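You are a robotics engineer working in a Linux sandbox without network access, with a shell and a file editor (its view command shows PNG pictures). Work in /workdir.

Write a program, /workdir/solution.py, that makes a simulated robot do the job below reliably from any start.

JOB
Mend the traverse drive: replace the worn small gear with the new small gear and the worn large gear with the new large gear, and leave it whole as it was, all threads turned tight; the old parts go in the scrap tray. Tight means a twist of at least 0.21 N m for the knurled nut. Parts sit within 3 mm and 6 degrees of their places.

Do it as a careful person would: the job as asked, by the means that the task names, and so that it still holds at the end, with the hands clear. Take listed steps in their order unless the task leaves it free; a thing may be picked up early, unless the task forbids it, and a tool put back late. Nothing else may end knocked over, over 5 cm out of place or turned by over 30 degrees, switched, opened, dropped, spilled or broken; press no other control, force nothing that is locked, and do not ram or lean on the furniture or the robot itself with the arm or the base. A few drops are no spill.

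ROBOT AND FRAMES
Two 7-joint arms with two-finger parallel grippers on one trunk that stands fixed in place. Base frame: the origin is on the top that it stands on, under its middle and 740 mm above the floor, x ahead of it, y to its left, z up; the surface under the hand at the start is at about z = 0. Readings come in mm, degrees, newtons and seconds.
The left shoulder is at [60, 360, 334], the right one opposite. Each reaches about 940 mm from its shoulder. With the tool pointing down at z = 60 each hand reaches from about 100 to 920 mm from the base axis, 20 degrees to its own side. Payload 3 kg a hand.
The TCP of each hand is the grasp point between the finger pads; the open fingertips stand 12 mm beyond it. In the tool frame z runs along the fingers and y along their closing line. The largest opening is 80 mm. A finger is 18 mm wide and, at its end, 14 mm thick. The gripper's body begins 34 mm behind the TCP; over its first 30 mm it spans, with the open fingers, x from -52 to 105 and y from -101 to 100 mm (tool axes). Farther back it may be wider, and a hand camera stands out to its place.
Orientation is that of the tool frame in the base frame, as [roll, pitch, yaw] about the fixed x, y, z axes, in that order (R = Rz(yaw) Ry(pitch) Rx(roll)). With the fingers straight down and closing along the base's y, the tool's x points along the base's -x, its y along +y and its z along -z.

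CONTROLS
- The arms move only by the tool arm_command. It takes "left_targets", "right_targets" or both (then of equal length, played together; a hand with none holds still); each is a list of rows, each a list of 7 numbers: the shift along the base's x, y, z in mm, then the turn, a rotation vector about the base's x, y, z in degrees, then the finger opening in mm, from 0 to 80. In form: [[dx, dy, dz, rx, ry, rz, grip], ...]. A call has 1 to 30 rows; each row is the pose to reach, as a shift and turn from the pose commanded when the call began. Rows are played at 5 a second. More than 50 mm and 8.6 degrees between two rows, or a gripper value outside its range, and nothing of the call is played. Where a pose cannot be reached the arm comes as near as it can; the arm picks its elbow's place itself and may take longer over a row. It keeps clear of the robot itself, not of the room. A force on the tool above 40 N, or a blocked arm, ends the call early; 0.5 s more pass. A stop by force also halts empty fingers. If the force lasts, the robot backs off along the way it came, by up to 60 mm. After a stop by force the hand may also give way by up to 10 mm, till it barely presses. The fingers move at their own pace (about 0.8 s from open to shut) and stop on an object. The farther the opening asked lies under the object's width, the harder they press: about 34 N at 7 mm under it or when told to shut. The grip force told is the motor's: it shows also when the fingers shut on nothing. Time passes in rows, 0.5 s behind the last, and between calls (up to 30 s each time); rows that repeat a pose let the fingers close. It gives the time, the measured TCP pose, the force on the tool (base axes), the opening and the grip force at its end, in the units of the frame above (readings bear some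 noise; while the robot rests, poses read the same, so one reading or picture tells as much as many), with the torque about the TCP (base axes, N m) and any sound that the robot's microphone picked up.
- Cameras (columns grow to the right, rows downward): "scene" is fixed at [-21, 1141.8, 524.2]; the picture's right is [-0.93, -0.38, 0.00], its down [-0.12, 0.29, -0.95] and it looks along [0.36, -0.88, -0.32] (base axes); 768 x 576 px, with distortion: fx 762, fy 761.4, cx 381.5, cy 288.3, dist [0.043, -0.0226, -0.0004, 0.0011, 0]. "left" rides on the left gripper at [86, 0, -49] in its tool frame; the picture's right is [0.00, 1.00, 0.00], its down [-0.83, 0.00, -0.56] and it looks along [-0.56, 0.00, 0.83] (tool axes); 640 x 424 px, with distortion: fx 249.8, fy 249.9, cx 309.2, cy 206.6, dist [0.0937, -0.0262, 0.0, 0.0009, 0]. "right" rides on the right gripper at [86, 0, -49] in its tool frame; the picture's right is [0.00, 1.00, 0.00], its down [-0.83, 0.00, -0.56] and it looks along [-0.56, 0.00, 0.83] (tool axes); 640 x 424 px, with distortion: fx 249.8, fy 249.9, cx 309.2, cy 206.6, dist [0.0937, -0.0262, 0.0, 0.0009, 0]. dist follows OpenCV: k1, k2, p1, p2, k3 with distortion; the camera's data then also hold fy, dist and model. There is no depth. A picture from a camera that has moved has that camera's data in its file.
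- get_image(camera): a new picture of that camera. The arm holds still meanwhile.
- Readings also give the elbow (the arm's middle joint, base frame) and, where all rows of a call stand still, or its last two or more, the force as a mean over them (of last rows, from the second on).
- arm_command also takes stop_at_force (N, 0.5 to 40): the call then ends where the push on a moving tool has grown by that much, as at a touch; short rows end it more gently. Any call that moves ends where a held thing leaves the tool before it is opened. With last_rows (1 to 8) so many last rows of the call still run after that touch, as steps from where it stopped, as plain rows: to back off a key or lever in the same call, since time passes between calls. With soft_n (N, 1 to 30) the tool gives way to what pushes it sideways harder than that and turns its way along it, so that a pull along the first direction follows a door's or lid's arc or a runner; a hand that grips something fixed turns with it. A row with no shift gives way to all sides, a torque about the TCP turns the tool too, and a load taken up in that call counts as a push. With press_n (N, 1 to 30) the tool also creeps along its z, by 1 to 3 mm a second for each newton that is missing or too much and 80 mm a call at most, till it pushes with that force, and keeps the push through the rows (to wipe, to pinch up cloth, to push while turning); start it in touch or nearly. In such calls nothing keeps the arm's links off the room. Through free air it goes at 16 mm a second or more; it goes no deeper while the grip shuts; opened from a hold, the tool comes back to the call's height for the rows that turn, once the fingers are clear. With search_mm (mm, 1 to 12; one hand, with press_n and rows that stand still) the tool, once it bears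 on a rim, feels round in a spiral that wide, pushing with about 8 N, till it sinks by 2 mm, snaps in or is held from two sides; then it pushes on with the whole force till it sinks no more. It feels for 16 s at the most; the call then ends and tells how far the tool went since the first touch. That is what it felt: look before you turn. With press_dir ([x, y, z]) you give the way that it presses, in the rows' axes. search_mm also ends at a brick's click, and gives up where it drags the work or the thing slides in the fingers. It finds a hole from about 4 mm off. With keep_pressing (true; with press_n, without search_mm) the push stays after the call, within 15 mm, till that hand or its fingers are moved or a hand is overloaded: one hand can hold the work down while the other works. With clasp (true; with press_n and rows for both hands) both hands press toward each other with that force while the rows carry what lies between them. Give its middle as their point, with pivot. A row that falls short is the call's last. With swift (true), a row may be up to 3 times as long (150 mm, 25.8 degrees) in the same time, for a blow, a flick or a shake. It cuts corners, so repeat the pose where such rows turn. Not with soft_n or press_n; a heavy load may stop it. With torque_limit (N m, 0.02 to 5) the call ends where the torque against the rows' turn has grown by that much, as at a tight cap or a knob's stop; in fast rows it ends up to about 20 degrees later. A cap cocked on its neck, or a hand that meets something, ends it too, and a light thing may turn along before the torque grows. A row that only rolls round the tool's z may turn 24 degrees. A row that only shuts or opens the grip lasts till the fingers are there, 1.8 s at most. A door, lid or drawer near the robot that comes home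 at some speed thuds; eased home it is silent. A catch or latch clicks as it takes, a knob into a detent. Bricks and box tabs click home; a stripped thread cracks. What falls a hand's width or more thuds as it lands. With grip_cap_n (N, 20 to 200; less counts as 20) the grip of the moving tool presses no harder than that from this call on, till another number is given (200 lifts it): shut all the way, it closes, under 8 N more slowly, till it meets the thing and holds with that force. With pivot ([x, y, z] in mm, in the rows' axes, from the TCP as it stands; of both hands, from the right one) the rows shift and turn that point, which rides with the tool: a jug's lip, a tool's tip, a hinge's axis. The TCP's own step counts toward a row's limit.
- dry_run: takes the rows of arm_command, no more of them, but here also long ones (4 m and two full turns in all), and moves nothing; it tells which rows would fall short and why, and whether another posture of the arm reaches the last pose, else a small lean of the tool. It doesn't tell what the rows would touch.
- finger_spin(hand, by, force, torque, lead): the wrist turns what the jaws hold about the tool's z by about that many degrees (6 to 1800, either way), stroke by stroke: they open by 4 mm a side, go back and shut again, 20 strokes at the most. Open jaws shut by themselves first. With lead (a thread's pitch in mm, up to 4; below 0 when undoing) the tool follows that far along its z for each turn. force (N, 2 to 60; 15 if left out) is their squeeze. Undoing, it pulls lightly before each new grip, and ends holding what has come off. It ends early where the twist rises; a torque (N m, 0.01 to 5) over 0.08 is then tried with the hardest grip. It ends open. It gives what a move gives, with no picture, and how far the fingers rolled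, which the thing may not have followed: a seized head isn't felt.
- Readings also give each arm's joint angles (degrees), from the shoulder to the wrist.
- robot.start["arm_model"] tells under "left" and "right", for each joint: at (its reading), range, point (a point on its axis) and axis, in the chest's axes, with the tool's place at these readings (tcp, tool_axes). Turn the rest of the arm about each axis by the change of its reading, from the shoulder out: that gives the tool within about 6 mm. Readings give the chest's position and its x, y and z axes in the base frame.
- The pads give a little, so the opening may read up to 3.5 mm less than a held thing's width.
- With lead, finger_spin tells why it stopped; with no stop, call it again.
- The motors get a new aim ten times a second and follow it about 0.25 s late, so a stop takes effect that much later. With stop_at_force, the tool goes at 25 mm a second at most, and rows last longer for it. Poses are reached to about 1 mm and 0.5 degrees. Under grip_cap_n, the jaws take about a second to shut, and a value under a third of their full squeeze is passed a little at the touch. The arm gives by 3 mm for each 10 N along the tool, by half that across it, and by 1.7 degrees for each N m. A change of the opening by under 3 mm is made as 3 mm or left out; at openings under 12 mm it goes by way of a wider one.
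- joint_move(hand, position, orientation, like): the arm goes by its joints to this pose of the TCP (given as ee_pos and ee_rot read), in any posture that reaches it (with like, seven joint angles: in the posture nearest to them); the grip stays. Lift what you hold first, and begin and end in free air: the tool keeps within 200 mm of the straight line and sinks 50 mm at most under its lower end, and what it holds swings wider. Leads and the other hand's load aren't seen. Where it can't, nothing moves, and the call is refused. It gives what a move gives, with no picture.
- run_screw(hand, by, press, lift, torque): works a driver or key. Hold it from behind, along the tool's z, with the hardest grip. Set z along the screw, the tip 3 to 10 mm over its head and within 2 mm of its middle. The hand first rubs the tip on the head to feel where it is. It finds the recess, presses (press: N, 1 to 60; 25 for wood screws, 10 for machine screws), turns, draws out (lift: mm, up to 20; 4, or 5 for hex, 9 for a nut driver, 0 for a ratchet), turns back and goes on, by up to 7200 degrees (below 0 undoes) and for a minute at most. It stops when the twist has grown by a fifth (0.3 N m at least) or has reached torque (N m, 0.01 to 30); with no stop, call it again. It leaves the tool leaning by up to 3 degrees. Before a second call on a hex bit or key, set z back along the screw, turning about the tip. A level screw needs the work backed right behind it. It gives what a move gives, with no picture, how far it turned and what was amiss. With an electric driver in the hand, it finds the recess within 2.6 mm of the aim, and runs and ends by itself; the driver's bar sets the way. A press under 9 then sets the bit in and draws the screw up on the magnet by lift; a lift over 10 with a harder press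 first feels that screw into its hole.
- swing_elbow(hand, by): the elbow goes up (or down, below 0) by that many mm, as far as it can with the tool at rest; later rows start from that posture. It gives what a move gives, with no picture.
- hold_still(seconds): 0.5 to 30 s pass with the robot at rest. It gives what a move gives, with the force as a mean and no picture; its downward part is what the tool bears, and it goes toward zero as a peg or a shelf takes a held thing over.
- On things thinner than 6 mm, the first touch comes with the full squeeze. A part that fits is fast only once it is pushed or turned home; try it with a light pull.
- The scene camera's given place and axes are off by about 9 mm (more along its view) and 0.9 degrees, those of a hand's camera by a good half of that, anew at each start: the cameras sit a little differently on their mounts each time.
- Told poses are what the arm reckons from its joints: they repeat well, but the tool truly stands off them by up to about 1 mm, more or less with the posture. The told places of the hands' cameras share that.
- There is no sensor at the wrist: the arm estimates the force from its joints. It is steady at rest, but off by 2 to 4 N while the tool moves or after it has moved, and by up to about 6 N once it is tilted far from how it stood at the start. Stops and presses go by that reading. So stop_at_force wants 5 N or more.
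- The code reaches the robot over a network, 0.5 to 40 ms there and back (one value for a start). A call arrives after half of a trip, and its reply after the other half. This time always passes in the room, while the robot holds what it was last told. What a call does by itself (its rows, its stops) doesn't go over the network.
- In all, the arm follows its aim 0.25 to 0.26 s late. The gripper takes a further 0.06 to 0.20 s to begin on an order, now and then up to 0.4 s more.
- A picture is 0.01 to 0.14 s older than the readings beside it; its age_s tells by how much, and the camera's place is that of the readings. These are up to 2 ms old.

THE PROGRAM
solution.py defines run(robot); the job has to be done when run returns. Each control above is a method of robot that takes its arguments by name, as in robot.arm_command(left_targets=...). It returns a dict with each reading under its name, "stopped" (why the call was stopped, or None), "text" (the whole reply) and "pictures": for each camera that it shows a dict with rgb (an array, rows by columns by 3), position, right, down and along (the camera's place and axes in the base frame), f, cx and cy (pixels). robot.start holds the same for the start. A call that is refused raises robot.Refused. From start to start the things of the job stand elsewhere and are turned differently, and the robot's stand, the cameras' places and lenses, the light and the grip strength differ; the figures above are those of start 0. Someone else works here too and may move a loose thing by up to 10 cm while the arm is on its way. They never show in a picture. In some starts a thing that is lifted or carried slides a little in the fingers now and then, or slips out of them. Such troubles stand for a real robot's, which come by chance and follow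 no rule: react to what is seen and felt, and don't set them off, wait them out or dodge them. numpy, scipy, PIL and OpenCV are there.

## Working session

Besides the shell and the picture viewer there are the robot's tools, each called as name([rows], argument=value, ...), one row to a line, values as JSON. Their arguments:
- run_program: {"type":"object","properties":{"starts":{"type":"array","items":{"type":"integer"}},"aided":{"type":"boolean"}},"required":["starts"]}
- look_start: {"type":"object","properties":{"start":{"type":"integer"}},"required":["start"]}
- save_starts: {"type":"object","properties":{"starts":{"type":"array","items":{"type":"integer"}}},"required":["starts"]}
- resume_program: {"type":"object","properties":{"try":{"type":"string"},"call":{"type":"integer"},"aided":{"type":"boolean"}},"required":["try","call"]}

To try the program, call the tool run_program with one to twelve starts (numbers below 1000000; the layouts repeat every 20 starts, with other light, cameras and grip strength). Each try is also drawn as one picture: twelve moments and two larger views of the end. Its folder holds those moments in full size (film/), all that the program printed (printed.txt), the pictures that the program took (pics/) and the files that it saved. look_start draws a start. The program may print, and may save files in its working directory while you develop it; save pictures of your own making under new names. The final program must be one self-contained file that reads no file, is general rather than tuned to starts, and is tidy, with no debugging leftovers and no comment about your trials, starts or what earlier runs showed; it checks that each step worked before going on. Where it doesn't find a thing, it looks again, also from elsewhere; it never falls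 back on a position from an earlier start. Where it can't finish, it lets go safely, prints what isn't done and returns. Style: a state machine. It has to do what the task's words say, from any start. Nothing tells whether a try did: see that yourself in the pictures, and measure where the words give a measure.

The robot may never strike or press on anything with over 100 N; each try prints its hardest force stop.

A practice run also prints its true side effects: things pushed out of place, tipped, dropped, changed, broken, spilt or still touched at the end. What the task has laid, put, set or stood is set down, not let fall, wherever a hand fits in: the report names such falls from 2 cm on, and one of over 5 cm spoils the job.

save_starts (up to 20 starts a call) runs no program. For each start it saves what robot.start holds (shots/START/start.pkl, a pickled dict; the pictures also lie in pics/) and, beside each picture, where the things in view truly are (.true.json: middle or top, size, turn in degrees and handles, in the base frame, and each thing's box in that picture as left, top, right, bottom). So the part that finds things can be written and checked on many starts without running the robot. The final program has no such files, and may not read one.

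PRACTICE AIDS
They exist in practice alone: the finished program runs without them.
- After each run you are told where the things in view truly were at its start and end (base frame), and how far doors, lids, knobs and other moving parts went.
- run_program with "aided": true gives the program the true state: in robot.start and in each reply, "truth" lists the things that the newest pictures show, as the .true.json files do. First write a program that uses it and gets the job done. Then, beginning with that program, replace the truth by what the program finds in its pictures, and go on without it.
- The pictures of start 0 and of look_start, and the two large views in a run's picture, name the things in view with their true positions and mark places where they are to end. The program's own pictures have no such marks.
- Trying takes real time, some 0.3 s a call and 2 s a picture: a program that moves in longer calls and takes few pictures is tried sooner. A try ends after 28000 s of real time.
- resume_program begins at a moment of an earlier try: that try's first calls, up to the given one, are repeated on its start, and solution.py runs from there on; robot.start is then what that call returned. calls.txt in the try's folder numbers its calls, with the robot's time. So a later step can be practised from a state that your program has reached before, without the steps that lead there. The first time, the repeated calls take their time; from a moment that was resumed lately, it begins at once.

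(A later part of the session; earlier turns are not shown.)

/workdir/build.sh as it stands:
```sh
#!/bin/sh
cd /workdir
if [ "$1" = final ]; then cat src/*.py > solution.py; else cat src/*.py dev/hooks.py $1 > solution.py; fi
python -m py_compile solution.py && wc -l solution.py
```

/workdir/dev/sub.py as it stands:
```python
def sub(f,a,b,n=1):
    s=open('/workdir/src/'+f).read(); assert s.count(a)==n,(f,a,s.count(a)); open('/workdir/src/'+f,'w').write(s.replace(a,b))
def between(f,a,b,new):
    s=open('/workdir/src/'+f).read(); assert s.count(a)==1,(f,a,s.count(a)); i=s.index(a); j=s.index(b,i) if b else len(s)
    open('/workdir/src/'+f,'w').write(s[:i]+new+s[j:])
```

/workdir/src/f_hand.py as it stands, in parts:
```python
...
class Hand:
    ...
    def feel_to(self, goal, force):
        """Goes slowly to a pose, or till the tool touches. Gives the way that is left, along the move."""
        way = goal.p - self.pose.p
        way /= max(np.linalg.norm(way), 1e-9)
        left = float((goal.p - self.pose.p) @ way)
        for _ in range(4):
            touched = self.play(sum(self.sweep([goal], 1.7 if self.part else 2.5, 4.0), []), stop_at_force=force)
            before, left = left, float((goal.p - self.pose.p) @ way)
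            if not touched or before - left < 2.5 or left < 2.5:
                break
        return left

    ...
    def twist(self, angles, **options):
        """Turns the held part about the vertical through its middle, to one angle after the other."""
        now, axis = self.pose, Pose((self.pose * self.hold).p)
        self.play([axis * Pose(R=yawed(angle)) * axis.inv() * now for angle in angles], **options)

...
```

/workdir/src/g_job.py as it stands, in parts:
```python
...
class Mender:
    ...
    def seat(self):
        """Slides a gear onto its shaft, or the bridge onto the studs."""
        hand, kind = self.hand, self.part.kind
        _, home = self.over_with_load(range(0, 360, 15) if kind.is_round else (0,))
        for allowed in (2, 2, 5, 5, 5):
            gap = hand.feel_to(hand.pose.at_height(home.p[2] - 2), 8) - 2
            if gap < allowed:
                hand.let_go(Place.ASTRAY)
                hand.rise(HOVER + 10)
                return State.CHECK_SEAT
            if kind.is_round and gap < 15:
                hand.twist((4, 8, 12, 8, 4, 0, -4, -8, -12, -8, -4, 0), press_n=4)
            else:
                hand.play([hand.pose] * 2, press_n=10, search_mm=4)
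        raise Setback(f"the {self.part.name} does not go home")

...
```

```bash
cd /workdir && for f in runs/02[67]*/log.txt runs/035*/log.txt; do grep -B1 -A2 "'press_n': 4" $f | grep arm_co | sed -E 's/.*(stop_at_force|press_n)[^(]*\([^,]*,[^,]*,([0-9.]+) .*F (\[[^]]*\]).*/\1 \2 \3/; s/^\[.*/open/' | tr '\n' ';' | sed "s|^|${f:5:12} |; s/stop_at_force/feel/g"; grep -q "'press_n': 4" $f && echo; done; grep -c "search_mm" runs/02[67]*/log.txt runs/035*/log.txt | grep -v ":0"
```

```text
026_start115 feel 51.2 [-0.3, 0.5, -0.9];press_n 42.4 [3.5, -2.8, 3.9];feel 42.4 [3.1, -3.3, 9.0];open;
026_start116 feel 51.7 [-0.2, -1.1, 3.1];press_n 47.0 [0.3, -2.4, 1.6];feel 42.2 [-0.2, -2.3, 2.8];open;
026_start118 feel 50.9 [-1.0, 3.9, 3.1];press_n 47.1 [1.8, 4.3, 1.4];feel 41.5 [0.7, 2.0, 0.5];feel 41.5 [0.9, 4.9, 2.0];
026_start119 feel 50.5 [-0.8, 1.3, 0.8];press_n 45.0 [0.9, 0.7, -0.6];feel 41.5 [0.7, 0.6, -0.1];open;
026_start121 feel 51.4 [-1.4, 1.7, 0.3];press_n 42.3 [-2.5, 1.1, 2.2];feel 42.2 [-0.3, 3.6, -0.8];open;
026_start122 feel 51.5 [0.3, -0.7, 1.8];press_n 42.4 [0.1, -1.4, 4.5];feel 42.3 [-0.1, -1.3, 0.1];open;
026_start123 feel 51.2 [-0.2, -2.1, 1.3];press_n 45.4 [3.7, -2.2, 0.1];feel 42.4 [-0.5, 0.0, 1.3];open;
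026_start128 feel 50.8 [-3.5, -0.5, 2.3];press_n 46.2 [-0.9, -0.5, 0.4];feel 41.6 [-0.7, -0.2, 1.5];open;
026_start129 feel 52.4 [0.2, 0.9, 3.0];press_n 48.6 [-1.2, -2.2, 2.3];feel 42.3 [-1.0, 0.8, 3.7];open;
026_start130 feel 51.0 [-0.5, -0.9, 1.1];press_n 42.6 [-1.6, -1.0, 6.6];feel 42.6 [-0.8, 0.9, 0.2];open;
027_start124 feel 50.6 [1.3, 0.4, -0.1];press_n 41.9 [-0.4, 0.5, 4.2];feel 41.9 [-0.2, 0.1, 1.4];open;
027_start125 feel 50.4 [-0.1, -2.2, 2.4];press_n 41.5 [0.2, -3.7, 1.3];feel 41.4 [0.0, -4.2, 4.9];open;
027_start126 feel 51.9 [-0.8, -0.7, 0.1];press_n 41.7 [-1.1, 1.4, 3.2];feel 41.7 [-1.6, 2.0, 5.8];open;feel 51.2 [-0.9, -0.8, 0.5];press_n 42.7 [0.3, 1.2, 3.1];feel 42.6 [-0.4, 2.0, 5.8];open;
027_start127 feel 58.1 [2.1, 3.5, 2.1];press_n 52.7 [0.7, 4.3, 1.7];feel 48.9 [1.3, 3.4, 0.7];open;
027_start131 feel 52.4 [1.3, -0.7, 2.4];press_n 42.8 [1.1, 0.2, 0.7];feel 42.8 [1.0, 0.1, 3.0];open;
027_start132 feel 51.5 [0.0, 0.1, 1.3];press_n 43.2 [0.1, 0.1, 1.6];feel 42.1 [0.0, -1.1, 4.0];open;
027_start133 feel 61.4 [0.2, -1.7, 3.0];press_n 56.5 [0.3, -0.7, 1.0];feel 52.3 [0.3, -1.0, 2.9];feel 52.2 [0.4, -0.8, 3.1];press_n 52.2 [-1.2, -2.3, 5.5];feel 52.2 [-0.5, -1.4, 1.2];open;
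027_start148 feel 51.6 [0.0, 0.0, 1.5];press_n 46.3 [0.1, -1.4, 1.0];feel 42.5 [0.4, -1.4, 0.5];open;
027_start150 feel 51.3 [-0.7, 1.1, 1.3];press_n 42.4 [-1.3, -0.9, 6.9];feel 42.4 [-1.6, -1.9, 10.5];open;
035_start152 feel 51.6 [-0.8, 1.2, 1.8];press_n 45.1 [-1.3, 5.0, 1.2];feel 42.2 [-1.7, 5.0, 5.1];open;
035_start161 feel 52.1 [1.9, 0.1, 0.9];press_n 42.5 [0.2, -0.7, 4.1];feel 42.5 [-0.7, -2.5, 9.2];open;feel 51.1 [1.4, -0.5, 1.7];press_n 42.5 [2.0, -0.1, 1.0];feel 42.4 [1.6, -1.2, 6.0];open;
035_start168 feel 51.3 [-0.9, 0.8, 0.9];press_n 41.8 [-1.1, 0.3, 5.0];feel 41.7 [-0.2, 0.9, -0.5];open;
035_start169 feel 50.5 [-2.6, 0.9, -0.5];press_n 41.4 [0.5, 1.2, -1.0];feel 41.6 [0.7, 0.6, -1.7];open;
035_start171 feel 51.5 [2.0, 0.4, 1.6];press_n 47.1 [0.9, 0.7, 4.1];feel 42.4 [0.3, 0.2, 4.1];open;
035_start189 feel 50.6 [0.3, 1.0, 1.5];press_n 41.5 [0.6, 0.6, 3.9];feel 41.5 [-0.7, -0.9, 9.9];open;
035_start190 feel 51.7 [-0.2, 0.4, 1.1];press_n 46.1 [3.3, -2.4, -0.5];feel 42.5 [0.9, -2.0, 2.8];open;
```

```bash
cd /workdir && cat > /tmp/e4.py <<'EOF'
exec(open('/workdir/dev/sub.py').read())
sub('g_job.py','        for allowed in (2, 2, 5, 5, 5):\n','        for allowed, way in ((2, 1), (2, -1), (2, -1), (5, 1), (5, 1), (5, -1)):\n')
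sub('g_job.py','''            if kind.is_round and gap < 15:
                hand.twist((4, 8, 12, 8, 4, 0, -4, -8, -12, -8, -4, 0), press_n=4)
''','''            if kind.is_round and gap < 15:  # it stands on its neighbour's teeth
                hand.twist(way * np.array([0, 0, 3, 6, 9, 9, 9]), press_n=4)
''')
EOF
python /tmp/e4.py && ./build.sh && grep -n "def seat(self" -A17 src/g_job.py
```

```text
1961 solution.py
508:    def seat(self):
509-        """Slides a gear onto its shaft, or the bridge onto the studs."""
510-        hand, kind = self.hand, self.part.kind
511-        _, home = self.over_with_load(range(0, 360, 15) if kind.is_round else (0,))
512-        for allowed, way in ((2, 1), (2, -1), (2, -1), (5, 1), (5, 1), (5, -1)):
513-            gap = hand.feel_to(hand.pose.at_height(home.p[2] - 2), 8) - 2
514-            if gap < allowed:
515-                hand.let_go(Place.ASTRAY)
516-                hand.rise(HOVER + 10)
517-                return State.CHECK_SEAT
518-            if kind.is_round and gap < 15:  # it stands on its neighbour's teeth
519-                hand.twist(way * np.array([0, 0, 3, 6, 9, 9, 9]), press_n=4)
520-            else:
521-                hand.play([hand.pose] * 2, press_n=10, search_mm=4)
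522-        raise Setback(f"the {self.part.name} does not go home")
523-
524-    def start_nut(self):
525-        """Sets a nut on its stud and gives it half a turn under a light push."""
```

run_program(starts=[190,169,125,135,136,137,138,139,140,142,144,147], aided=true)

```text
start 190: the program ran to its end; ended at 1331 s after 485 calls; force stops 0; side effects: none; picture: runs/036_start190/film.png
truly, at the start (base frame, mm): brass pinion middle [220.0, 66.0, 30.0], turned -90.0 degrees; small gear middle [350.0, 158.0, 12.0], turned -54.0 degrees; large gear middle [123.0, 46.0, 12.0], turned 45.0 degrees; shaft bridge middle [220.0, 20.0, 57.0], turned -90.0 degrees; knurled nut middle [220.0, 114.0, 59.0], turned -90.0 degrees; knurled nut middle [220.0, -74.0, 59.0], turned -90.0 degrees; worn small gear middle [220.0, 32.0, 30.0], turned -90.0 degrees; worn large gear middle [220.0, -15.0, 30.0], turned -90.0 degrees; scrap tray top [270.0, -320.0, 4.0], turned -90.0 degrees; leaflet middle [584.0, -24.0, 133.0], turned -86.0 degrees; spares board middle [270.0, 300.0, 12.0], turned -90.0 degrees; scrap tray middle [270.0, -320.0, 18.0], turned -90.0 degrees
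truly, at the end (base frame, mm): brass pinion middle [220.0, 66.0, 30.0], turned -92.0 degrees; small gear middle [220.0, 32.0, 30.0], turned -17.0 degrees; large gear middle [220.0, -14.0, 30.0], turned -34.0 degrees; shaft bridge middle [220.0, 20.0, 57.0], turned -90.0 degrees; knurled nut middle [220.0, 114.0, 60.0], turned -107.0 degrees; knurled nut middle [220.0, -74.0, 59.0], turned -163.0 degrees; worn small gear middle [311.0, -287.0, 16.0], turned -102.0 degrees; worn large gear middle [322.0, -335.0, 16.0], turned -179.0 degrees; scrap tray top [270.0, -320.0, 4.0], turned -90.0 degrees; scrap tray middle [270.0, -320.0, 18.0], turned -90.0 degrees; leaflet middle [584.0, -24.0, 133.0], turned -86.0 degrees
Held up: the nut at the far end slipped out of the fingers.
The drive is mended.

start 169: the program ran to its end; ended at 1320 s after 478 calls; force stops 0; side effects: none; picture: runs/036_start169/film.png
truly, at the start (base frame, mm): brass pinion middle [320.0, 116.0, 30.0], turned -90.0 degrees; small gear middle [190.0, 388.0, 12.0], turned -120.0 degrees; large gear middle [405.0, 191.0, 12.0], turned 147.0 degrees; shaft bridge middle [320.0, 70.0, 57.0], turned -90.0 degrees; knurled nut middle [320.0, 164.0, 59.0], turned -90.0 degrees; knurled nut middle [320.0, -24.0, 59.0], turned -90.0 degrees; worn small gear middle [320.0, 82.0, 30.0], turned -90.0 degrees; worn large gear middle [320.0, 35.0, 30.0], turned -90.0 degrees; scrap tray top [370.0, -270.0, 4.0], turned -90.0 degrees; leaflet middle [615.0, 83.0, 133.0], turned -78.0 degrees; spares board middle [261.0, 322.0, 12.0], turned -84.0 degrees; scrap tray middle [370.0, -270.0, 18.0], turned -90.0 degrees
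truly, at the end (base frame, mm): brass pinion middle [320.0, 116.0, 30.0], turned -91.0 degrees; small gear middle [320.0, 82.0, 30.0], turned 144.0 degrees; large gear middle [320.0, 36.0, 30.0], turned 78.0 degrees; shaft bridge middle [320.0, 70.0, 57.0], turned -90.0 degrees; knurled nut middle [320.0, 164.0, 60.0], turned -5.0 degrees; knurled nut middle [320.0, -24.0, 59.0], turned 132.0 degrees; worn small gear middle [410.0, -238.0, 16.0], turned -69.0 degrees; worn large gear middle [409.0, -303.0, 16.0], turned -85.0 degrees; scrap tray top [370.0, -270.0, 4.0], turned -90.0 degrees; scrap tray middle [370.0, -270.0, 18.0], turned -90.0 degrees; leaflet middle [615.0, 83.0, 133.0], turned -78.0 degrees
Held up: the new small gear is held awkwardly and has to be taken anew.
The drive is mended.

start 125: the program ran to its end; ended at 1557 s after 617 calls; force stops 0; side effects: none; picture: runs/036_start125/film.png
truly, at the start (base frame, mm): brass pinion middle [220.0, 66.0, 30.0], turned -90.0 degrees; small gear middle [261.0, 174.0, 12.0], turned -137.0 degrees; shaft bridge middle [220.0, 20.0, 57.0], turned -90.0 degrees; knurled nut middle [220.0, 114.0, 59.0], turned -90.0 degrees; knurled nut middle [220.0, -74.0, 59.0], turned -90.0 degrees; worn small gear middle [220.0, 32.0, 30.0], turned -90.0 degrees; worn large gear middle [220.0, -15.0, 30.0], turned -90.0 degrees; scrap tray top [270.0, -320.0, 4.0], turned -90.0 degrees; leaflet middle [504.0, 36.0, 133.0], turned -82.0 degrees; spares board middle [252.0, 334.0, 12.0], turned -102.0 degrees; scrap tray middle [270.0, -320.0, 18.0], turned -90.0 degrees
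truly, at the end (base frame, mm): brass pinion middle [220.0, 66.0, 30.0], turned -92.0 degrees; small gear middle [220.0, 32.0, 30.0], turned -123.0 degrees; large gear middle [220.0, -15.0, 30.0], turned 142.0 degrees; shaft bridge middle [221.0, 20.0, 57.0], turned -90.0 degrees; knurled nut middle [220.0, 114.0, 60.0], turned 78.0 degrees; knurled nut middle [220.0, -74.0, 59.0], turned -174.0 degrees; worn small gear middle [310.0, -287.0, 16.0], turned -98.0 degrees; worn large gear middle [323.0, -337.0, 16.0], turned -59.0 degrees; scrap tray top [270.0, -320.0, 4.0], turned -90.0 degrees; leaflet middle [504.0, 36.0, 133.0], turned -82.0 degrees; scrap tray middle [270.0, -320.0, 18.0], turned -90.0 degrees
Held up: it found no way there; nothing moved.
Held up: the new large gear slipped out of the fingers.
Held up: the new large gear is not on its seat.
Held up: the new large gear has tipped over.
Held up: the new large gear has tipped over.
Held up: the new large gear has tipped over.
The drive is mended.

start 135: the program ran to its end; ended at 1300 s after 484 calls; force stops 0; side effects: none; picture: runs/036_start135/film.png
truly, at the start (base frame, mm): brass pinion middle [270.0, 66.0, 30.0], turned -90.0 degrees; small gear middle [256.0, 316.0, 24.0], turned 121.0 degrees; large gear middle [178.0, 121.0, 12.0], turned 42.0 degrees; shaft bridge middle [270.0, 20.0, 57.0], turned -90.0 degrees; knurled nut middle [270.0, 114.0, 59.0], turned -90.0 degrees; knurled nut middle [270.0, -74.0, 59.0], turned -90.0 degrees; worn small gear middle [270.0, 32.0, 30.0], turned -90.0 degrees; worn large gear middle [270.0, -15.0, 30.0], turned -90.0 degrees; leaflet middle [662.0, 71.0, 133.0], turned -92.0 degrees; spares board middle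 [304.0, 287.0, 12.0], turned -69.0 degrees
truly, at the end (base frame, mm): brass pinion middle [270.0, 66.0, 30.0], turned -90.0 degrees; small gear middle [270.0, 32.0, 30.0], turned 35.0 degrees; large gear middle [270.0, -14.0, 30.0], turned -47.0 degrees; shaft bridge middle [270.0, 19.0, 57.0], turned -90.0 degrees; knurled nut middle [270.0, 114.0, 60.0], turned -11.0 degrees; knurled nut middle [270.0, -74.0, 59.0], turned -82.0 degrees; worn small gear middle [333.0, -288.0, 16.0], turned -73.0 degrees; worn large gear middle [359.0, -335.0, 16.0], turned -92.0 degrees; scrap tray top [320.0, -320.0, 4.0], turned -90.0 degrees; scrap tray middle [320.0, -320.0, 18.0], turned -90.0 degrees; leaflet middle [662.0, 71.0, 133.0], turned -92.0 degrees
Held up: the new small gear is held awkwardly and has to be taken anew.
Held up: the nut at the pinion's end is no longer where it was.
The drive is mended.

start 136: the program ran to its end; ended at 1312 s after 444 calls; force stops 0; side effects: none; picture: runs/036_start136/film.png
truly, at the start (base frame, mm): brass pinion middle [320.0, 116.0, 30.0], turned -90.0 degrees; small gear middle [460.0, 116.0, 12.0], turned -146.0 degrees; large gear middle [397.0, 454.0, 18.0], turned -105.0 degrees; shaft bridge middle [320.0, 70.0, 57.0], turned -90.0 degrees; knurled nut middle [320.0, 164.0, 59.0], turned -90.0 degrees; knurled nut middle [320.0, -24.0, 59.0], turned -90.0 degrees; worn small gear middle [320.0, 82.0, 30.0], turned -90.0 degrees; worn large gear middle [320.0, 35.0, 30.0], turned -90.0 degrees; scrap tray top [370.0, -270.0, 4.0], turned -90.0 degrees; leaflet middle [667.0, 31.0, 133.0], turned -70.0 degrees; spares board middle [405.0, 380.0, 12.0], turned -82.0 degrees
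truly, at the end (base frame, mm): small gear middle [320.0, 82.0, 30.0], turned -73.0 degrees; large gear middle [320.0, 35.0, 30.0], turned -101.0 degrees; shaft bridge middle [320.0, 70.0, 57.0], turned -90.0 degrees; knurled nut middle [320.0, 164.0, 60.0], turned -54.0 degrees; knurled nut middle [320.0, -24.0, 59.0], turned 145.0 degrees; worn small gear middle [409.0, -240.0, 16.0], turned -90.0 degrees; worn large gear middle [409.0, -302.0, 16.0], turned -93.0 degrees; scrap tray top [370.0, -270.0, 4.0], turned -90.0 degrees; scrap tray middle [370.0, -270.0, 18.0], turned -90.0 degrees; leaflet middle [667.0, 31.0, 133.0], turned -70.0 degrees
The drive is mended.

start 137: the program ran to its end; ended at 1463 s after 2661 calls; force stops 0; side effects: none; picture: runs/036_start137/film.png
truly, at the start (base frame, mm): brass pinion middle [270.0, -34.0, 30.0], turned -90.0 degrees; small gear middle [186.0, 19.0, 12.0], turned 157.0 degrees; large gear middle [176.0, 181.0, 12.0], turned -92.0 degrees; shaft bridge middle [270.0, -80.0, 57.0], turned -90.0 degrees; knurled nut middle [270.0, 14.0, 59.0], turned -90.0 degrees; knurled nut middle [270.0, -174.0, 59.0], turned -90.0 degrees; worn small gear middle [270.0, -68.0, 30.0], turned -90.0 degrees; worn large gear middle [270.0, -114.0, 30.0], turned -90.0 degrees; scrap tray top [320.0, -420.0, 4.0], turned -90.0 degrees; leaflet middle [640.0, 37.0, 133.0], turned -83.0 degrees; scrap tray middle [320.0, -420.0, 18.0], turned -90.0 degrees
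truly, at the end (base frame, mm): brass pinion middle [270.0, -34.0, 30.0], turned -90.0 degrees; small gear middle [189.0, 88.0, 12.0], turned 159.0 degrees; large gear middle [176.0, 181.0, 12.0], turned -92.0 degrees; shaft bridge middle [436.0, -80.0, 13.0], turned -94.0 degrees; knurled nut middle [379.0, -20.0, 8.0], turned -31.0 degrees; knurled nut middle [381.0, -121.0, 8.0], turned 79.0 degrees; worn small gear middle [372.0, -436.0, 16.0], turned -167.0 degrees; worn large gear middle [347.0, -390.0, 16.0], turned -75.0 degrees; scrap tray top [320.0, -420.0, 4.0], turned -90.0 degrees; scrap tray middle [320.0, -420.0, 18.0], turned -90.0 degrees
Held up: the new small gear is no longer where it was.
Held up: the new small gear is not in sight.
Held up: the new small gear is not where it seemed to be.
Held up: no hand reaches the new small gear.
Held up: the new small gear is not in sight.
Held up: the new small gear is not where it seemed to be.
Held up: the new small gear is not where it seemed to be.
Held up: no hand reaches a place to look from.
Held up: no hand reaches a place to look from.
Held up: no hand reaches a place to look from.
Held up: no hand reaches a place to look from.
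Held up: no hand reaches a place to look from.
Held up: no hand reaches a place to look from.
Held up: no hand reaches a place to look from.
Held up: no hand reaches a place to look from.
Not done: the new small gear is not fitted.
Not done: the new large gear is not fitted.
Not done: the bridge is not fitted.
Not done: the nut at the pinion's end is not fitted.
Not done: the nut at the far end is not fitted.

start 138: the program ran to its end; ended at 1602 s after 626 calls; force stops 0; side effects: none; picture: runs/036_start138/film.png
truly, at the start (base frame, mm): small gear middle [421.0, 388.0, 24.0], turned -157.0 degrees; large gear middle [229.0, 299.0, 12.0], turned 72.0 degrees; shaft bridge middle [320.0, 70.0, 57.0], turned -90.0 degrees; knurled nut middle [320.0, 164.0, 59.0], turned -90.0 degrees; knurled nut middle [320.0, -24.0, 59.0], turned -90.0 degrees; worn small gear middle [320.0, 82.0, 30.0], turned -90.0 degrees; worn large gear middle [320.0, 35.0, 30.0], turned -90.0 degrees; scrap tray top [370.0, -270.0, 4.0], turned -90.0 degrees; leaflet middle [661.0, 40.0, 133.0], turned -69.0 degrees; spares board middle [396.0, 366.0, 12.0], turned -110.0 degrees; scrap tray middle [370.0, -270.0, 18.0], turned -90.0 degrees
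truly, at the end (base frame, mm): small gear middle [320.0, 82.0, 30.0], turned -34.0 degrees; large gear middle [320.0, 36.0, 30.0], turned 145.0 degrees; shaft bridge middle [320.0, 70.0, 57.0], turned -90.0 degrees; knurled nut middle [320.0, 164.0, 60.0], turned 32.0 degrees; knurled nut middle [320.0, -24.0, 59.0], turned 114.0 degrees; worn small gear middle [409.0, -239.0, 16.0], turned -77.0 degrees; worn large gear middle [409.0, -302.0, 16.0], turned -88.0 degrees; scrap tray top [370.0, -270.0, 4.0], turned -90.0 degrees; scrap tray middle [370.0, -270.0, 18.0], turned -90.0 degrees; leaflet middle [661.0, 40.0, 133.0], turned -69.0 degrees
Held up: the new small gear is no longer where it was.
Held up: the new small gear slipped out of the fingers.
Held up: the new small gear is not on its seat.
Held up: the new small gear has tipped over.
Held up: the new small gear has tipped over.
Held up: the new large gear is held awkwardly and has to be taken anew.
The drive is mended.

start 139: the program ran to its end; ended at 1315 s after 486 calls; force stops 0; side effects: none; picture: runs/036_start139/film.png
truly, at the start (base frame, mm): brass pinion middle [320.0, 16.0, 30.0], turned -90.0 degrees; small gear middle [248.0, 86.0, 12.0], turned -125.0 degrees; large gear middle [347.0, 333.0, 24.0], turned -71.0 degrees; shaft bridge middle [320.0, -30.0, 57.0], turned -90.0 degrees; knurled nut middle [320.0, 64.0, 59.0], turned -90.0 degrees; knurled nut middle [320.0, -124.0, 59.0], turned -90.0 degrees; worn small gear middle [320.0, -18.0, 30.0], turned -90.0 degrees; worn large gear middle [320.0, -65.0, 30.0], turned -90.0 degrees; leaflet middle [694.0, -101.0, 133.0], turned -89.0 degrees; scrap tray middle [370.0, -370.0, 18.0], turned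 -90.0 degrees
truly, at the end (base frame, mm): brass pinion middle [320.0, 16.0, 30.0], turned -90.0 degrees; small gear middle [320.0, -18.0, 30.0], turned 108.0 degrees; large gear middle [320.0, -64.0, 30.0], turned -20.0 degrees; shaft bridge middle [320.0, -29.0, 57.0], turned -90.0 degrees; knurled nut middle [320.0, 64.0, 60.0], turned 122.0 degrees; knurled nut middle [320.0, -124.0, 59.0], turned 90.0 degrees; worn small gear middle [422.0, -354.0, 16.0], turned -134.0 degrees; worn large gear middle [396.0, -403.0, 16.0], turned -89.0 degrees; scrap tray top [370.0, -370.0, 4.0], turned -90.0 degrees; scrap tray middle [370.0, -370.0, 18.0], turned -90.0 degrees; leaflet middle [694.0, -101.0, 133.0], turned -89.0 degrees
Held up: the bridge is no longer where it was.
The drive is mended.

start 140: the program ran to its end; ended at 1342 s after 448 calls; force stops 0; side effects: none; picture: runs/036_start140/film.png
truly, at the start (base frame, mm): brass pinion middle [270.0, 116.0, 30.0], turned -90.0 degrees; small gear middle [376.0, 230.0, 12.0], turned 133.0 degrees; large gear middle [364.0, 324.0, 24.0], turned 175.0 degrees; shaft bridge middle [270.0, 70.0, 57.0], turned -90.0 degrees; knurled nut middle [270.0, 164.0, 59.0], turned -90.0 degrees; knurled nut middle [270.0, -24.0, 59.0], turned -90.0 degrees; worn small gear middle [270.0, 82.0, 30.0], turned -90.0 degrees; worn large gear middle [270.0, 36.0, 30.0], turned -90.0 degrees; leaflet middle [619.0, -70.0, 133.0], turned -105.0 degrees; spares board middle [280.0, 330.0, 12.0], turned -103.0 degrees
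truly, at the end (base frame, mm): brass pinion middle [270.0, 116.0, 30.0], turned -90.0 degrees; small gear middle [270.0, 82.0, 30.0], turned 125.0 degrees; large gear middle [270.0, 36.0, 30.0], turned -171.0 degrees; shaft bridge middle [270.0, 71.0, 57.0], turned -90.0 degrees; knurled nut middle [270.0, 164.0, 60.0], turned 44.0 degrees; knurled nut middle [270.0, -24.0, 59.0], turned 119.0 degrees; worn small gear middle [375.0, -255.0, 16.0], turned -133.0 degrees; worn large gear middle [293.0, -237.0, 16.0], turned -86.0 degrees; scrap tray middle [320.0, -270.0, 18.0], turned -90.0 degrees; leaflet middle [619.0, -70.0, 133.0], turned -105.0 degrees; dished disc middle [320.0, -997.0, 25.0], turned -90.0 degrees
The drive is mended.

start 142: the program ran to its end; ended at 1271 s after 450 calls; force stops 0; side effects: none; picture: runs/036_start142/film.png
truly, at the start (base frame, mm): brass pinion middle [270.0, 16.0, 30.0], turned -90.0 degrees; small gear middle [357.0, -59.0, 12.0], turned -141.0 degrees; large gear middle [284.0, 199.0, 18.0], turned -172.0 degrees; shaft bridge middle [270.0, -30.0, 57.0], turned -90.0 degrees; knurled nut middle [270.0, 64.0, 59.0], turned -90.0 degrees; knurled nut middle [270.0, -124.0, 59.0], turned -90.0 degrees; worn small gear middle [270.0, -18.0, 30.0], turned -90.0 degrees; worn large gear middle [270.0, -64.0, 30.0], turned -90.0 degrees; scrap tray top [320.0, -370.0, 4.0], turned -90.0 degrees; leaflet middle [552.0, -92.0, 133.0], turned -93.0 degrees; scrap tray middle [320.0, -370.0, 18.0], turned -90.0 degrees; spares board middle [274.0, 286.0, 12.0], turned -115.0 degrees
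truly, at the end (base frame, mm): brass pinion middle [270.0, 16.0, 30.0], turned -83.0 degrees; small gear middle [270.0, -18.0, 30.0], turned 137.0 degrees; large gear middle [270.0, -65.0, 30.0], turned -126.0 degrees; shaft bridge middle [270.0, -30.0, 57.0], turned -90.0 degrees; knurled nut middle [270.0, 64.0, 60.0], turned -37.0 degrees; knurled nut middle [270.0, -124.0, 59.0], turned -93.0 degrees; worn small gear middle [373.0, -354.0, 16.0], turned -51.0 degrees; worn large gear middle [359.0, -402.0, 16.0], turned -85.0 degrees; scrap tray top [320.0, -370.0, 4.0], turned -90.0 degrees; leaflet middle [552.0, -92.0, 133.0], turned -93.0 degrees; scrap tray middle [320.0, -370.0, 18.0], turned -90.0 degrees
Held up: the new large gear is no longer where it was.
The drive is mended.

start 144: the program ran to its end; ended at 1314 s after 483 calls; force stops 0; side effects: none; picture: runs/036_start144/film.png
truly, at the start (base frame, mm): brass pinion middle [320.0, 66.0, 30.0], turned -90.0 degrees; small gear middle [249.0, 124.0, 12.0], turned -116.0 degrees; large gear middle [364.0, 432.0, 12.0], turned -37.0 degrees; shaft bridge middle [320.0, 20.0, 57.0], turned -90.0 degrees; knurled nut middle [320.0, 114.0, 59.0], turned -90.0 degrees; knurled nut middle [320.0, -74.0, 59.0], turned -90.0 degrees; worn small gear middle [320.0, 32.0, 30.0], turned -90.0 degrees; worn large gear middle [320.0, -15.0, 30.0], turned -90.0 degrees; leaflet middle [690.0, -2.0, 133.0], turned -94.0 degrees; spares board middle [280.0, 355.0, 12.0], turned -92.0 degrees; scrap tray middle [370.0, -320.0, 18.0], turned -90.0 degrees
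truly, at the end (base frame, mm): brass pinion middle [320.0, 66.0, 30.0], turned -90.0 degrees; small gear middle [320.0, 32.0, 30.0], turned 0.0 degrees; large gear middle [320.0, -14.0, 30.0], turned -5.0 degrees; shaft bridge middle [320.0, 20.0, 57.0], turned -90.0 degrees; knurled nut middle [320.0, 114.0, 60.0], turned -26.0 degrees; knurled nut middle [320.0, -74.0, 59.0], turned 117.0 degrees; worn small gear middle [424.0, -303.0, 16.0], turned -48.0 degrees; worn large gear middle [410.0, -353.0, 16.0], turned -94.0 degrees; scrap tray top [370.0, -320.0, 4.0], turned -90.0 degrees; scrap tray middle [370.0, -320.0, 18.0], turned -90.0 degrees; leaflet middle [690.0, -2.0, 133.0], turned -94.0 degrees
Held up: the new large gear slipped out of the fingers.
The drive is mended.

start 147: the program ran to its end; ended at 1262 s after 451 calls; force stops 0; side effects: none; picture: runs/036_start147/film.png
truly, at the start (base frame, mm): brass pinion middle [320.0, 116.0, 30.0], turned -90.0 degrees; small gear middle [238.0, 268.0, 21.0], turned 166.0 degrees; large gear middle [369.0, 294.0, 23.0], turned 1.0 degrees; shaft bridge middle [320.0, 70.0, 57.0], turned -90.0 degrees; knurled nut middle [320.0, 164.0, 59.0], turned -90.0 degrees; knurled nut middle [320.0, -24.0, 59.0], turned -90.0 degrees; worn small gear middle [320.0, 82.0, 30.0], turned -90.0 degrees; worn large gear middle [320.0, 35.0, 30.0], turned -90.0 degrees; scrap tray top [370.0, -270.0, 4.0], turned -90.0 degrees; leaflet middle [603.0, 4.0, 133.0], turned -83.0 degrees; scrap tray middle [370.0, -270.0, 18.0], turned -90.0 degrees; spares board middle [274.0, 315.0, 12.0], turned -124.0 degrees
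truly, at the end (base frame, mm): brass pinion middle [320.0, 116.0, 30.0], turned -89.0 degrees; small gear middle [320.0, 82.0, 30.0], turned 55.0 degrees; large gear middle [320.0, 36.0, 30.0], turned -50.0 degrees; shaft bridge middle [319.0, 70.0, 57.0], turned -90.0 degrees; knurled nut middle [320.0, 164.0, 60.0], turned -43.0 degrees; knurled nut middle [320.0, -24.0, 60.0], turned -150.0 degrees; worn small gear middle [411.0, -239.0, 16.0], turned -73.0 degrees; worn large gear middle [409.0, -302.0, 16.0], turned -91.0 degrees; scrap tray top [370.0, -270.0, 4.0], turned -90.0 degrees; leaflet middle [603.0, 4.0, 133.0], turned -83.0 degrees; scrap tray middle [370.0, -270.0, 18.0], turned -90.0 degrees
The drive is mended.
```

```bash
cd /workdir && for f in runs/036*/log.txt; do grep -B1 -A2 "'press_n': 4" $f | grep arm_co | sed -E 's/.*(stop_at_force|press_n)[^(]*\([^,]*,[^,]*,([0-9.]+) .*F (\[[^]]*\]).*/\1 \2/; s/^\[.*/open/' | tr '\n' ';' | sed "s|^|${f:5:12} |; s/stop_at_force/feel/g"; grep -q "'press_n': 4" $f && echo; done
```

```text
036_start139 feel 51.7;press_n 49.8;feel 42.5;open;feel 51.1;press_n 49.5;feel 42.5;open;
036_start140 feel 51.5;press_n 49.8;feel 42.0;open;
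036_start142 feel 51.5;press_n 49.6;feel 42.1;open;
036_start144 feel 49.7;press_n 49.4;feel 40.9;open;
036_start169 feel 52.4;press_n 47.4;feel 42.6;open;feel 51.0;press_n 48.8;feel 42.2;open;
036_start190 feel 50.6;press_n 42.5;feel 41.8;open;
```

```bash
cd /workdir && L=runs/036_start137/log.txt; sed -n '/STATE FIND new small/,$p' $L | grep -v "dry short\|sight v.*\[\]$" | head -90 | cut -c1-210
```

```text
[693 c235] STATE FIND new small gear
[694 c236]    arm_co r 1  (347.0,-389.8,73.5 h239.8 t0.9) F [-1.2, -2.2, 0.1] w 60.0 q [-79, -44, 98, 167, 85, 44, -120]
[698 c239]    arm_co r 16  (188.1,25.3,119.9 h240.0 t9.9) F [-0.1, -1.5, 0.8] w 60.0 q [-22, -42, 98, 144, 56, 57, -28]
[698 c240]   view 38
[698 c240]   sight v38 [('(186.8,19.8,-0.5 h0.0 t0.2)', 0.95), ('(438.5,-25.8,0.7 h0.0 t3.2)', 0.1), ('(418.1,9.6,9.3 h0.6 t9.8)', 0.16)]
[698 c240]   sight v38 [('(182.3,13.3,4.9 h-0.6 t14.4)', 0.6), ('(437.9,-24.9,0.4 h0.1 t8.2)', 0.17), ('(443.6,8.8,-4.8 h0.0 t2.6)', 0.1)]
[698 c240]   sight v38 [('(377.1,-18.9,1.8 h0.0 t1.3)', 0.86)]
[698 c240]   sight v38 [('(182.3,13.3,4.9 h-0.6 t14.4)', 0.6), ('(437.9,-24.9,0.4 h0.1 t8.2)', 0.17), ('(443.6,8.8,-4.8 h0.0 t2.6)', 0.1)]
[698 c240]   sight v38 [('(186.8,19.8,-0.5 h0.0 t0.2)', 0.95), ('(438.5,-25.8,0.7 h0.0 t3.2)', 0.1), ('(418.1,9.6,9.3 h0.6 t9.8)', 0.16)]
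[698 c240]   part (186.8,19.8,-0.5 h0.0 t0.2)
[698 c240] STATE PICK_UP new small gear
[708 c241]    arm_co r 1  (188.1,24.9,119.7 h240.0 t9.8) F [0.0, -1.6, 0.8] w 35.0 q [-22, -42, 98, 144, 56, 57, -28]
[712 c243]    arm_co r 10  (187.2,20.2,69.1 h195.1 t0.4) F [0.1, -1.3, 0.1] w 35.0 q [-29, -37, 112, 148, 69, 37, 8]
[712 c244]   view 39
[712 c244]   fit v39 3 (186.8,19.8,-0.5 h0.0 t0.0) -> (187.9,22.2,-0.0 h0.0 t0.0) d [1.15, 2.43, 0.47] r [0.0, 0.0, 0.0] s 0.06
[712 c244] PRINT Held up: the new small gear is no longer where it was.
[712 c244] STATE RECOVER new small gear
[713 c245]    hold_s r 0 {'seconds': 1.0} (187.2,20.2,69.1 h195.1 t0.4) F [0.0, -1.4, 0.0] w 35.0 q [-29, -37, 112, 148, 69, 37, 8]
[715 c247]    arm_co r 7  (187.1,20.1,99.9 h195.1 t0.4) F [-0.6, -1.0, -1.4] w 35.0 q [-21, -34, 103, 150, 62, 39, 12]
[719 c249]    arm_co r 17  (410.2,-400.0,334.8 h180.1 t0.1) F [-1.5, -0.9, -1.6] w 35.0 q [-35, -39, 26, 151, 18, 66, -22]
[722 c250]    arm_co r 11  (229.4,-699.8,335.4 h159.9 t0.1) F [1.2, -1.3, -1.1] w 35.0 q [-62, -29, -1, 147, 0, 62, -42]
[723 c251]    swing_ r 0 {'by': 200} (229.8,-699.5,335.4 h160.0 t0.1) F [1.3, -1.2, -1.0] w 35.0 q [-62, -29, -1, 147, 0, 62, -42] right hand out of reach, approached as far as the arm can: row 1
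[723 c251] STATE FIND new small gear
[726 c252]    arm_co r 11  (409.8,-401.1,334.7 h179.8 t0.4) F [-0.5, -0.4, -0.8] w 35.0 q [-35, -39, 26, 151, 17, 66, -22]
[727 c253]    arm_co r 1  (409.8,-401.1,334.7 h179.8 t0.4) F [-0.2, -0.5, -0.9] w 60.0 q [-35, -39, 26, 151, 17, 66, -22]
[731 c255]    arm_co r 16  (188.9,21.1,115.3 h210.3 t9.9) F [-0.4, -0.5, -0.9] w 60.0 q [-27, -25, 102, 147, 47, 45, 4]
[731 c256]   view 40
[735 c258]    arm_co r 17  (237.1,-9.1,251.7 h-30.0 t10.0) F [-2.2, 1.1, -0.2] w 60.0 q [18, -29, 49, 152, 15, 50, -96]
[735 c259]   view 41
[735 c259]   sight v41 [('(172.4,174.4,8.9 h-1.9 t18.7)', 0.62), ('(191.1,88.1,3.6 h0.0 t0.7)', 0.98), ('(277.9,-187.2,10.4 h0.1 t29.7)', 0.29)]
[735 c259]   sight v41 [('(178.6,179.2,5.1 h0.0 t0.8)', 0.96), ('(187.3,82.3,4.9 h-1.0 t16.2)', 0.63), ('(266.3,-182.5,-3.4 h0.1 t5.5)', 0.27)]
[735 c259]   sight v41 [('(381.5,-18.1,-1.6 h-0.0 t4.3)', 1.0)]
[735 c259]   sight v41 [('(270.0,33.0,19.6 h177.3 t22.2)', 0.26), ('(207.1,48.3,8.9 h-162.9 t17.0)', 0.16), ('(159.9,542.7,25.4 h-114.2 t12.3)', 0.0)]
[740 c261]    arm_co r 10  (219.2,104.0,114.5 h29.7 t9.8) F [-0.3, 0.6, 1.5] w 60.0 q [20, 22, 47, 133, -16, 40, -129]
[740 c262]   view 42
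[740 c262]   sight v42 [('(65.5,268.1,10.1 h-0.9 t17.2)', 0.19), ('(32.5,269.2,9.5 h-2.2 t31.0)', 0.12), ('(-0.4,275.4,11.2 h-2.0 t32.8)', 0.08)]
[740 c262]   sight v42 [('(62.8,265.8,10.2 h-3.4 t28.3)', 0.04)]
[740 c262] PRINT Held up: the new small gear is not in sight.
[740 c262]   part None
[740 c262] STATE SURVEY new small gear
[746 c264]    arm_co r 29  (409.8,-400.2,334.8 h180.0 t0.1) F [0.4, 0.5, -2.5] w 60.0 q [-46, -43, 35, 150, 25, 69, -28]
[748 c265]    arm_co r 5  (470.1,-339.7,304.8 h179.9 t24.8) F [-1.0, -1.9, 0.7] w 80.0 q [-57, -12, 56, 127, 9, 84, -5]
[748 c266]   view 43
[751 c267]    arm_co r 10  (329.7,-59.7,305.7 h180.1 t38.2) F [0.4, -4.0, 1.8] w 80.0 q [-43, -19, 75, 126, 34, 97, 17]
[751 c268]   view 44
[755 c270]    arm_co r 13  (410.3,-398.8,334.5 h179.8 t0.1) F [0.2, 0.3, -0.3] w 80.0 q [-43, -42, 33, 150, 23, 68, -26]
[758 c271]    arm_co r 12  (229.9,-700.4,334.6 h160.1 t0.1) F [-0.4, 0.6, 1.0] w 80.0 q [-69, -29, 5, 147, 3, 62, -46]
[758 c272]    swing_ r 0 {'by': 200} (229.9,-700.4,334.6 h160.2 t0.1) F [-0.4, 0.7, 1.0] w 80.0 q [-69, -29, 5, 147, 3, 62, -46] right hand out of reach, approached as far as the arm can: row 1
[761 c273]    arm_co l 11  (410.0,399.2,334.8 h180.0 t0.3) F [1.9, -1.3, 0.8] w 35.8 q [-13, -35, 6, 151, 4, 63, -10]
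[763 c274]    arm_co l 6  (470.0,420.7,304.7 h180.0 t30.0) F [1.2, -1.7, 0.5] w 79.5 q [-15, -2, 8, 123, -3, 89, -6]
[763 c275]   view 45
[766 c276]    arm_co l 11  (330.1,119.9,305.9 h179.6 t37.9) F [3.4, -1.3, -1.0] w 79.5 q [3, -11, 26, 133, 21, 92, 21]
[766 c277]   view 46
[768 c278]    arm_co l 7  (479.9,-0.5,304.7 h180.1 t15.1) F [2.9, -0.7, 0.6] w 79.5 q [8, 10, 30, 109, 4, 73, 37]
[768 c279]   view 47
[768 c279]   fit v43 2 (319.9,-419.2,0.0 h0.0 t0.0) -> (320.9,-420.0,0.0 h-0.1 t0.0) d [0.95, -0.85, 0.0] r [0.0, 0.0, -0.1] s 0.55
[768 c279]   bench (269.6,-79.6,0.0 h-0.2 t0.0) (320.9,-420.0,0.0 h-0.1 t0.0) (320.3,199.6,0.0 h0.0 t0.0) (544.1,18.8,0.0 h7.0 t0.0) None (177.7,178.7,2.5 h0.0 t1.8) [([-1.5, -5.1, -14.1], '(269.6,-79.6,0.0 h-0
[768 c279] STATE FIND new small gear
[768 c279]   outline [44] (189.4,87.7,-0.2 h0.0 t1.2) tilt 1 dir 133 s 0.92
[768 c279]   outline [44] (-11.3,288.1,20.7 h221.2 t88.0) tilt 92 dir -140 s 0.88
[768 c279]   outline [45] (189.8,93.2,6.0 h-0.0 t1.6) tilt 2 dir 31 s 0.79
[768 c279]   outline [46] (188.7,87.9,25.3 h243.7 t32.0) tilt 148 dir 34 s 0.93
[768 c279]   outline [46] (-34.7,-288.5,9.6 h2.9 t29.8) tilt 30 dir -66 s 0.79
[774 c280]    arm_co l 1  (479.9,-0.3,304.7 h180.1 t15.1) F [2.9, -0.6, 0.7] w 59.5 q [8, 10, 30, 109, 4, 73, 37]
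[778 c282]    arm_co l 13  (231.3,76.3,88.8 h150.0 t30.1) F [2.0, -1.7, 1.6] w 59.5 q [12, 10, 40, 149, 6, 49, 18]
[778 c283]   view 48
[778 c283]   outline [48] (188.0,89.2,0.0 h-0.0 t0.4) tilt 0 dir -102 s 0.97
[778 c283]   part (188.0,89.2,0.0 h-0.0 t0.4)
[778 c283] STATE SIZE_UP new small gear
[780 c286]    arm_co l 6  (221.9,70.4,79.6 h150.0 t30.1) F [2.7, -2.0, -0.2] w 59.5 q [13, 12, 40, 149, 5, 48, 20]
[780 c287]   view 49
[780 c287]   outline [49] (188.6,88.4,-0.1 h0.0 t0.9) tilt 1 dir 143 s 0.97
[784 c290]    arm_co l 16  (410.4,400.3,335.2 h180.2 t0.3) F [1.8, -1.1, 0.3] w 59.5 q [-15, -35, 8, 151, 5, 63, -11]
[787 c291]    arm_co l 11  (229.2,699.6,334.9 h199.8 t0.2) F [2.6, -1.5, -0.5] w 59.5 q [-40, -32, -21, 147, -12, 63, -33]
[788 c292]    swing_ l 0 {'by': 200} (229.7,699.2,334.9 h199.7 t0.2) F [2.5, -0.1, 1.6] w 59.5 q [-53, -30, -9, 147, -5, 62, -39] left hand out of reach, approached as far as the arm can: row 1
[792 c293]    arm_co r 11  (409.5,-401.2,335.4 h180.0 t0.2) F [-0.1, -0.7, -1.3] w 80.0 q [-43, -42, 32, 151, 23, 68, -27]
[793 c294]    arm_co r 1  (409.5,-401.3,335.3 h180.0 t0.2) F [-0.1, -0.6, -1.4] w 60.0 q [-43, -42, 32, 151, 23, 68, -27]
[800 c296]    arm_co r 30  (203.8,98.3,100.6 h29.9 t9.8) F [0.9, -1.2, 0.1] w 60.0 q [24, 22, 44, 135, -15, 36, -129]
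[801 c297]    arm_co r 2  (204.5,97.3,86.5 h29.9 t10.3) F [-1.0, 0.8, -0.1] w 60.0 q [26, 24, 42, 135, -17, 36, -127]
[801 c298]   view 50
[801 c298]   outline [49, 50] (187.2,87.7,23.2 h255.1 t40.9) tilt 139 dir 41 s 0.42
[805 c301]    arm_co r 13  (204.5,79.6,87.1 h-29.9 t9.9) F [-0.1, -0.7, 0.3] w 60.0 q [30, 17, 36, 145, -2, 18, -82]
[805 c302]   view 51
[805 c302]   outline [49, 51] (188.8,88.6,0.5 h0.0 t2.7) tilt 3 dir 155 s 0.41
[809 c305]    arm_co r 14  (188.9,70.6,86.4 h-89.9 t10.1) F [0.2, -1.3, 1.3] w 60.0 q [54, 13, 17, 152, -2, 5, -17]
[809 c306]   view 52
[809 c306]   outline [49, 52] (189.2,90.0,22.7 h-79.3 t42.9) tilt 137 dir -125 s 0.42
[809 c306] PRINT Held up: the new small gear is not where it seemed to be.
[809 c306]   part None
[809 c306] STATE SURVEY new small gear
```

```bash
cd /workdir && L=runs/036_start125/log.txt; grep -B12 -A10 "found no way" $L | cut -c1-250
```

```text
[47 c31]    arm_co r 5  (233.9,-23.2,132.1 h192.3 t10.1) F [2.5, -1.0, 0.1] w 80.0 q [-44, 9, 102, 155, -4, 33, 49]
[47 c32]   view 7
[50 c34]    arm_co r 14  (220.6,41.5,168.2 h-77.4 t9.9) F [1.5, -0.4, 1.4] w 80.0 q [-18, 14, 87, 142, -26, 48, -13]
[50 c35]   view 8
[53 c37]    arm_co r 13  (211.1,26.6,148.4 h12.0 t10.2) F [1.5, 0.1, 1.1] w 80.0 q [-28, 28, 92, 151, -62, 41, -75]
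[53 c38]   view 9
[53 c38]   calib q 0.84
[53 c38]   bench (221.0,20.0,0.0 h-0.2 t0.0) (268.2,-328.4,0.0 h0.2 t0.0) (256.0,331.9,0.0 h167.8 t0.0) (414.6,22.7,0.0 h8.3 t0.0) None None [([0.0, 0.0, 0.0], None), ([2.9, -0.3, 14.9], '(221.0,20.0,0.0 h-0.2 t0.0)')]
[53 c38] STATE CALIBRATE nut at the far end
[60 c40]    arm_co r 27  (410.0,-400.7,334.8 h180.0 t0.2) F [1.4, -0.8, 0.0] w 80.0 q [-129, 55, 131, 149, -38, 77, 27]
[62 c41]    arm_co r 11  (229.4,-699.4,334.3 h160.0 t0.3) F [3.8, -1.9, 1.4] w 80.0 q [-159, 80, 121, 141, -59, 100, 7]
[63 c42]    swing_ r 0 {'by': 200} (229.7,-699.2,335.2 h160.1 t0.3) F [2.6, -1.6, 1.2] w 80.0 q [-163, 74, 121, 142, -56, 95, 4] right hand out of reach, approached as far as the arm can: row 1
[63 c42] PRINT Held up: it found no way there; nothing moved.
[63 c42] STATE RECOVER nut at the far end
[65 c43]    hold_s r 0 {'seconds': 1.0} (229.7,-699.2,335.2 h160.1 t0.3) F [2.6, -1.6, 1.1] w 80.0 q [-163, 74, 121, 142, -56, 95, 4]
[66 c44]    swing_ r 0 {'by': 200} (229.7,-699.2,335.2 h160.1 t0.3) F [2.6, -1.5, 1.1] w 80.0 q [-163, 74, 121, 142, -56, 95, 4] right hand out of reach, approached as far as the arm can: row 1
[69 c46]    arm_co r 11  (410.0,-400.0,334.3 h180.1 t0.2) F [0.7, -1.8, 2.1] w 80.0 q [-125, 59, 129, 148, -42, 80, 30]
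[71 c47]    arm_co r 11  (230.1,-700.8,335.4 h160.0 t0.2) F [2.1, -1.6, -0.1] w 80.0 q [-161, 78, 121, 141, -58, 98, 6]
[72 c48]    swing_ r 0 {'by': 200} (229.8,-700.7,335.4 h160.0 t0.2) F [1.4, -1.4, 0.7] w 80.0 q [-163, 75, 121, 141, -56, 96, 4] right hand out of reach, approached as far as the arm can: row 1
[77 c49]    joint_ r 0 {'position': [230.0, -700.0, 335.0], 'orientation': [180.0, 0.0, 160.00000000000003], 'like': [-63.43494882292201, -30, 0, 147, 0, 62, -43.434948822922024]} (230.0,-699.9,335.3 h159.9 t0.2) F [0.7, -0.5, -0.6] w 80.0 q [-62, -2
[77 c49] STATE CALIBRATE nut at the far end
[80 c50]    arm_co l 11  (410.1,399.5,335.1 h180.0 t0.1) F [0.4, 0.8, 0.2] w 80.0 q [-21, -36, 13, 151, 9, 64, -14]
[83 c52]    arm_co l 14  (232.7,73.4,138.7 h170.2 t10.2) F [0.6, 1.4, 2.5] w 80.0 q [5, -16, 56, 161, 34, 40, 20]
```

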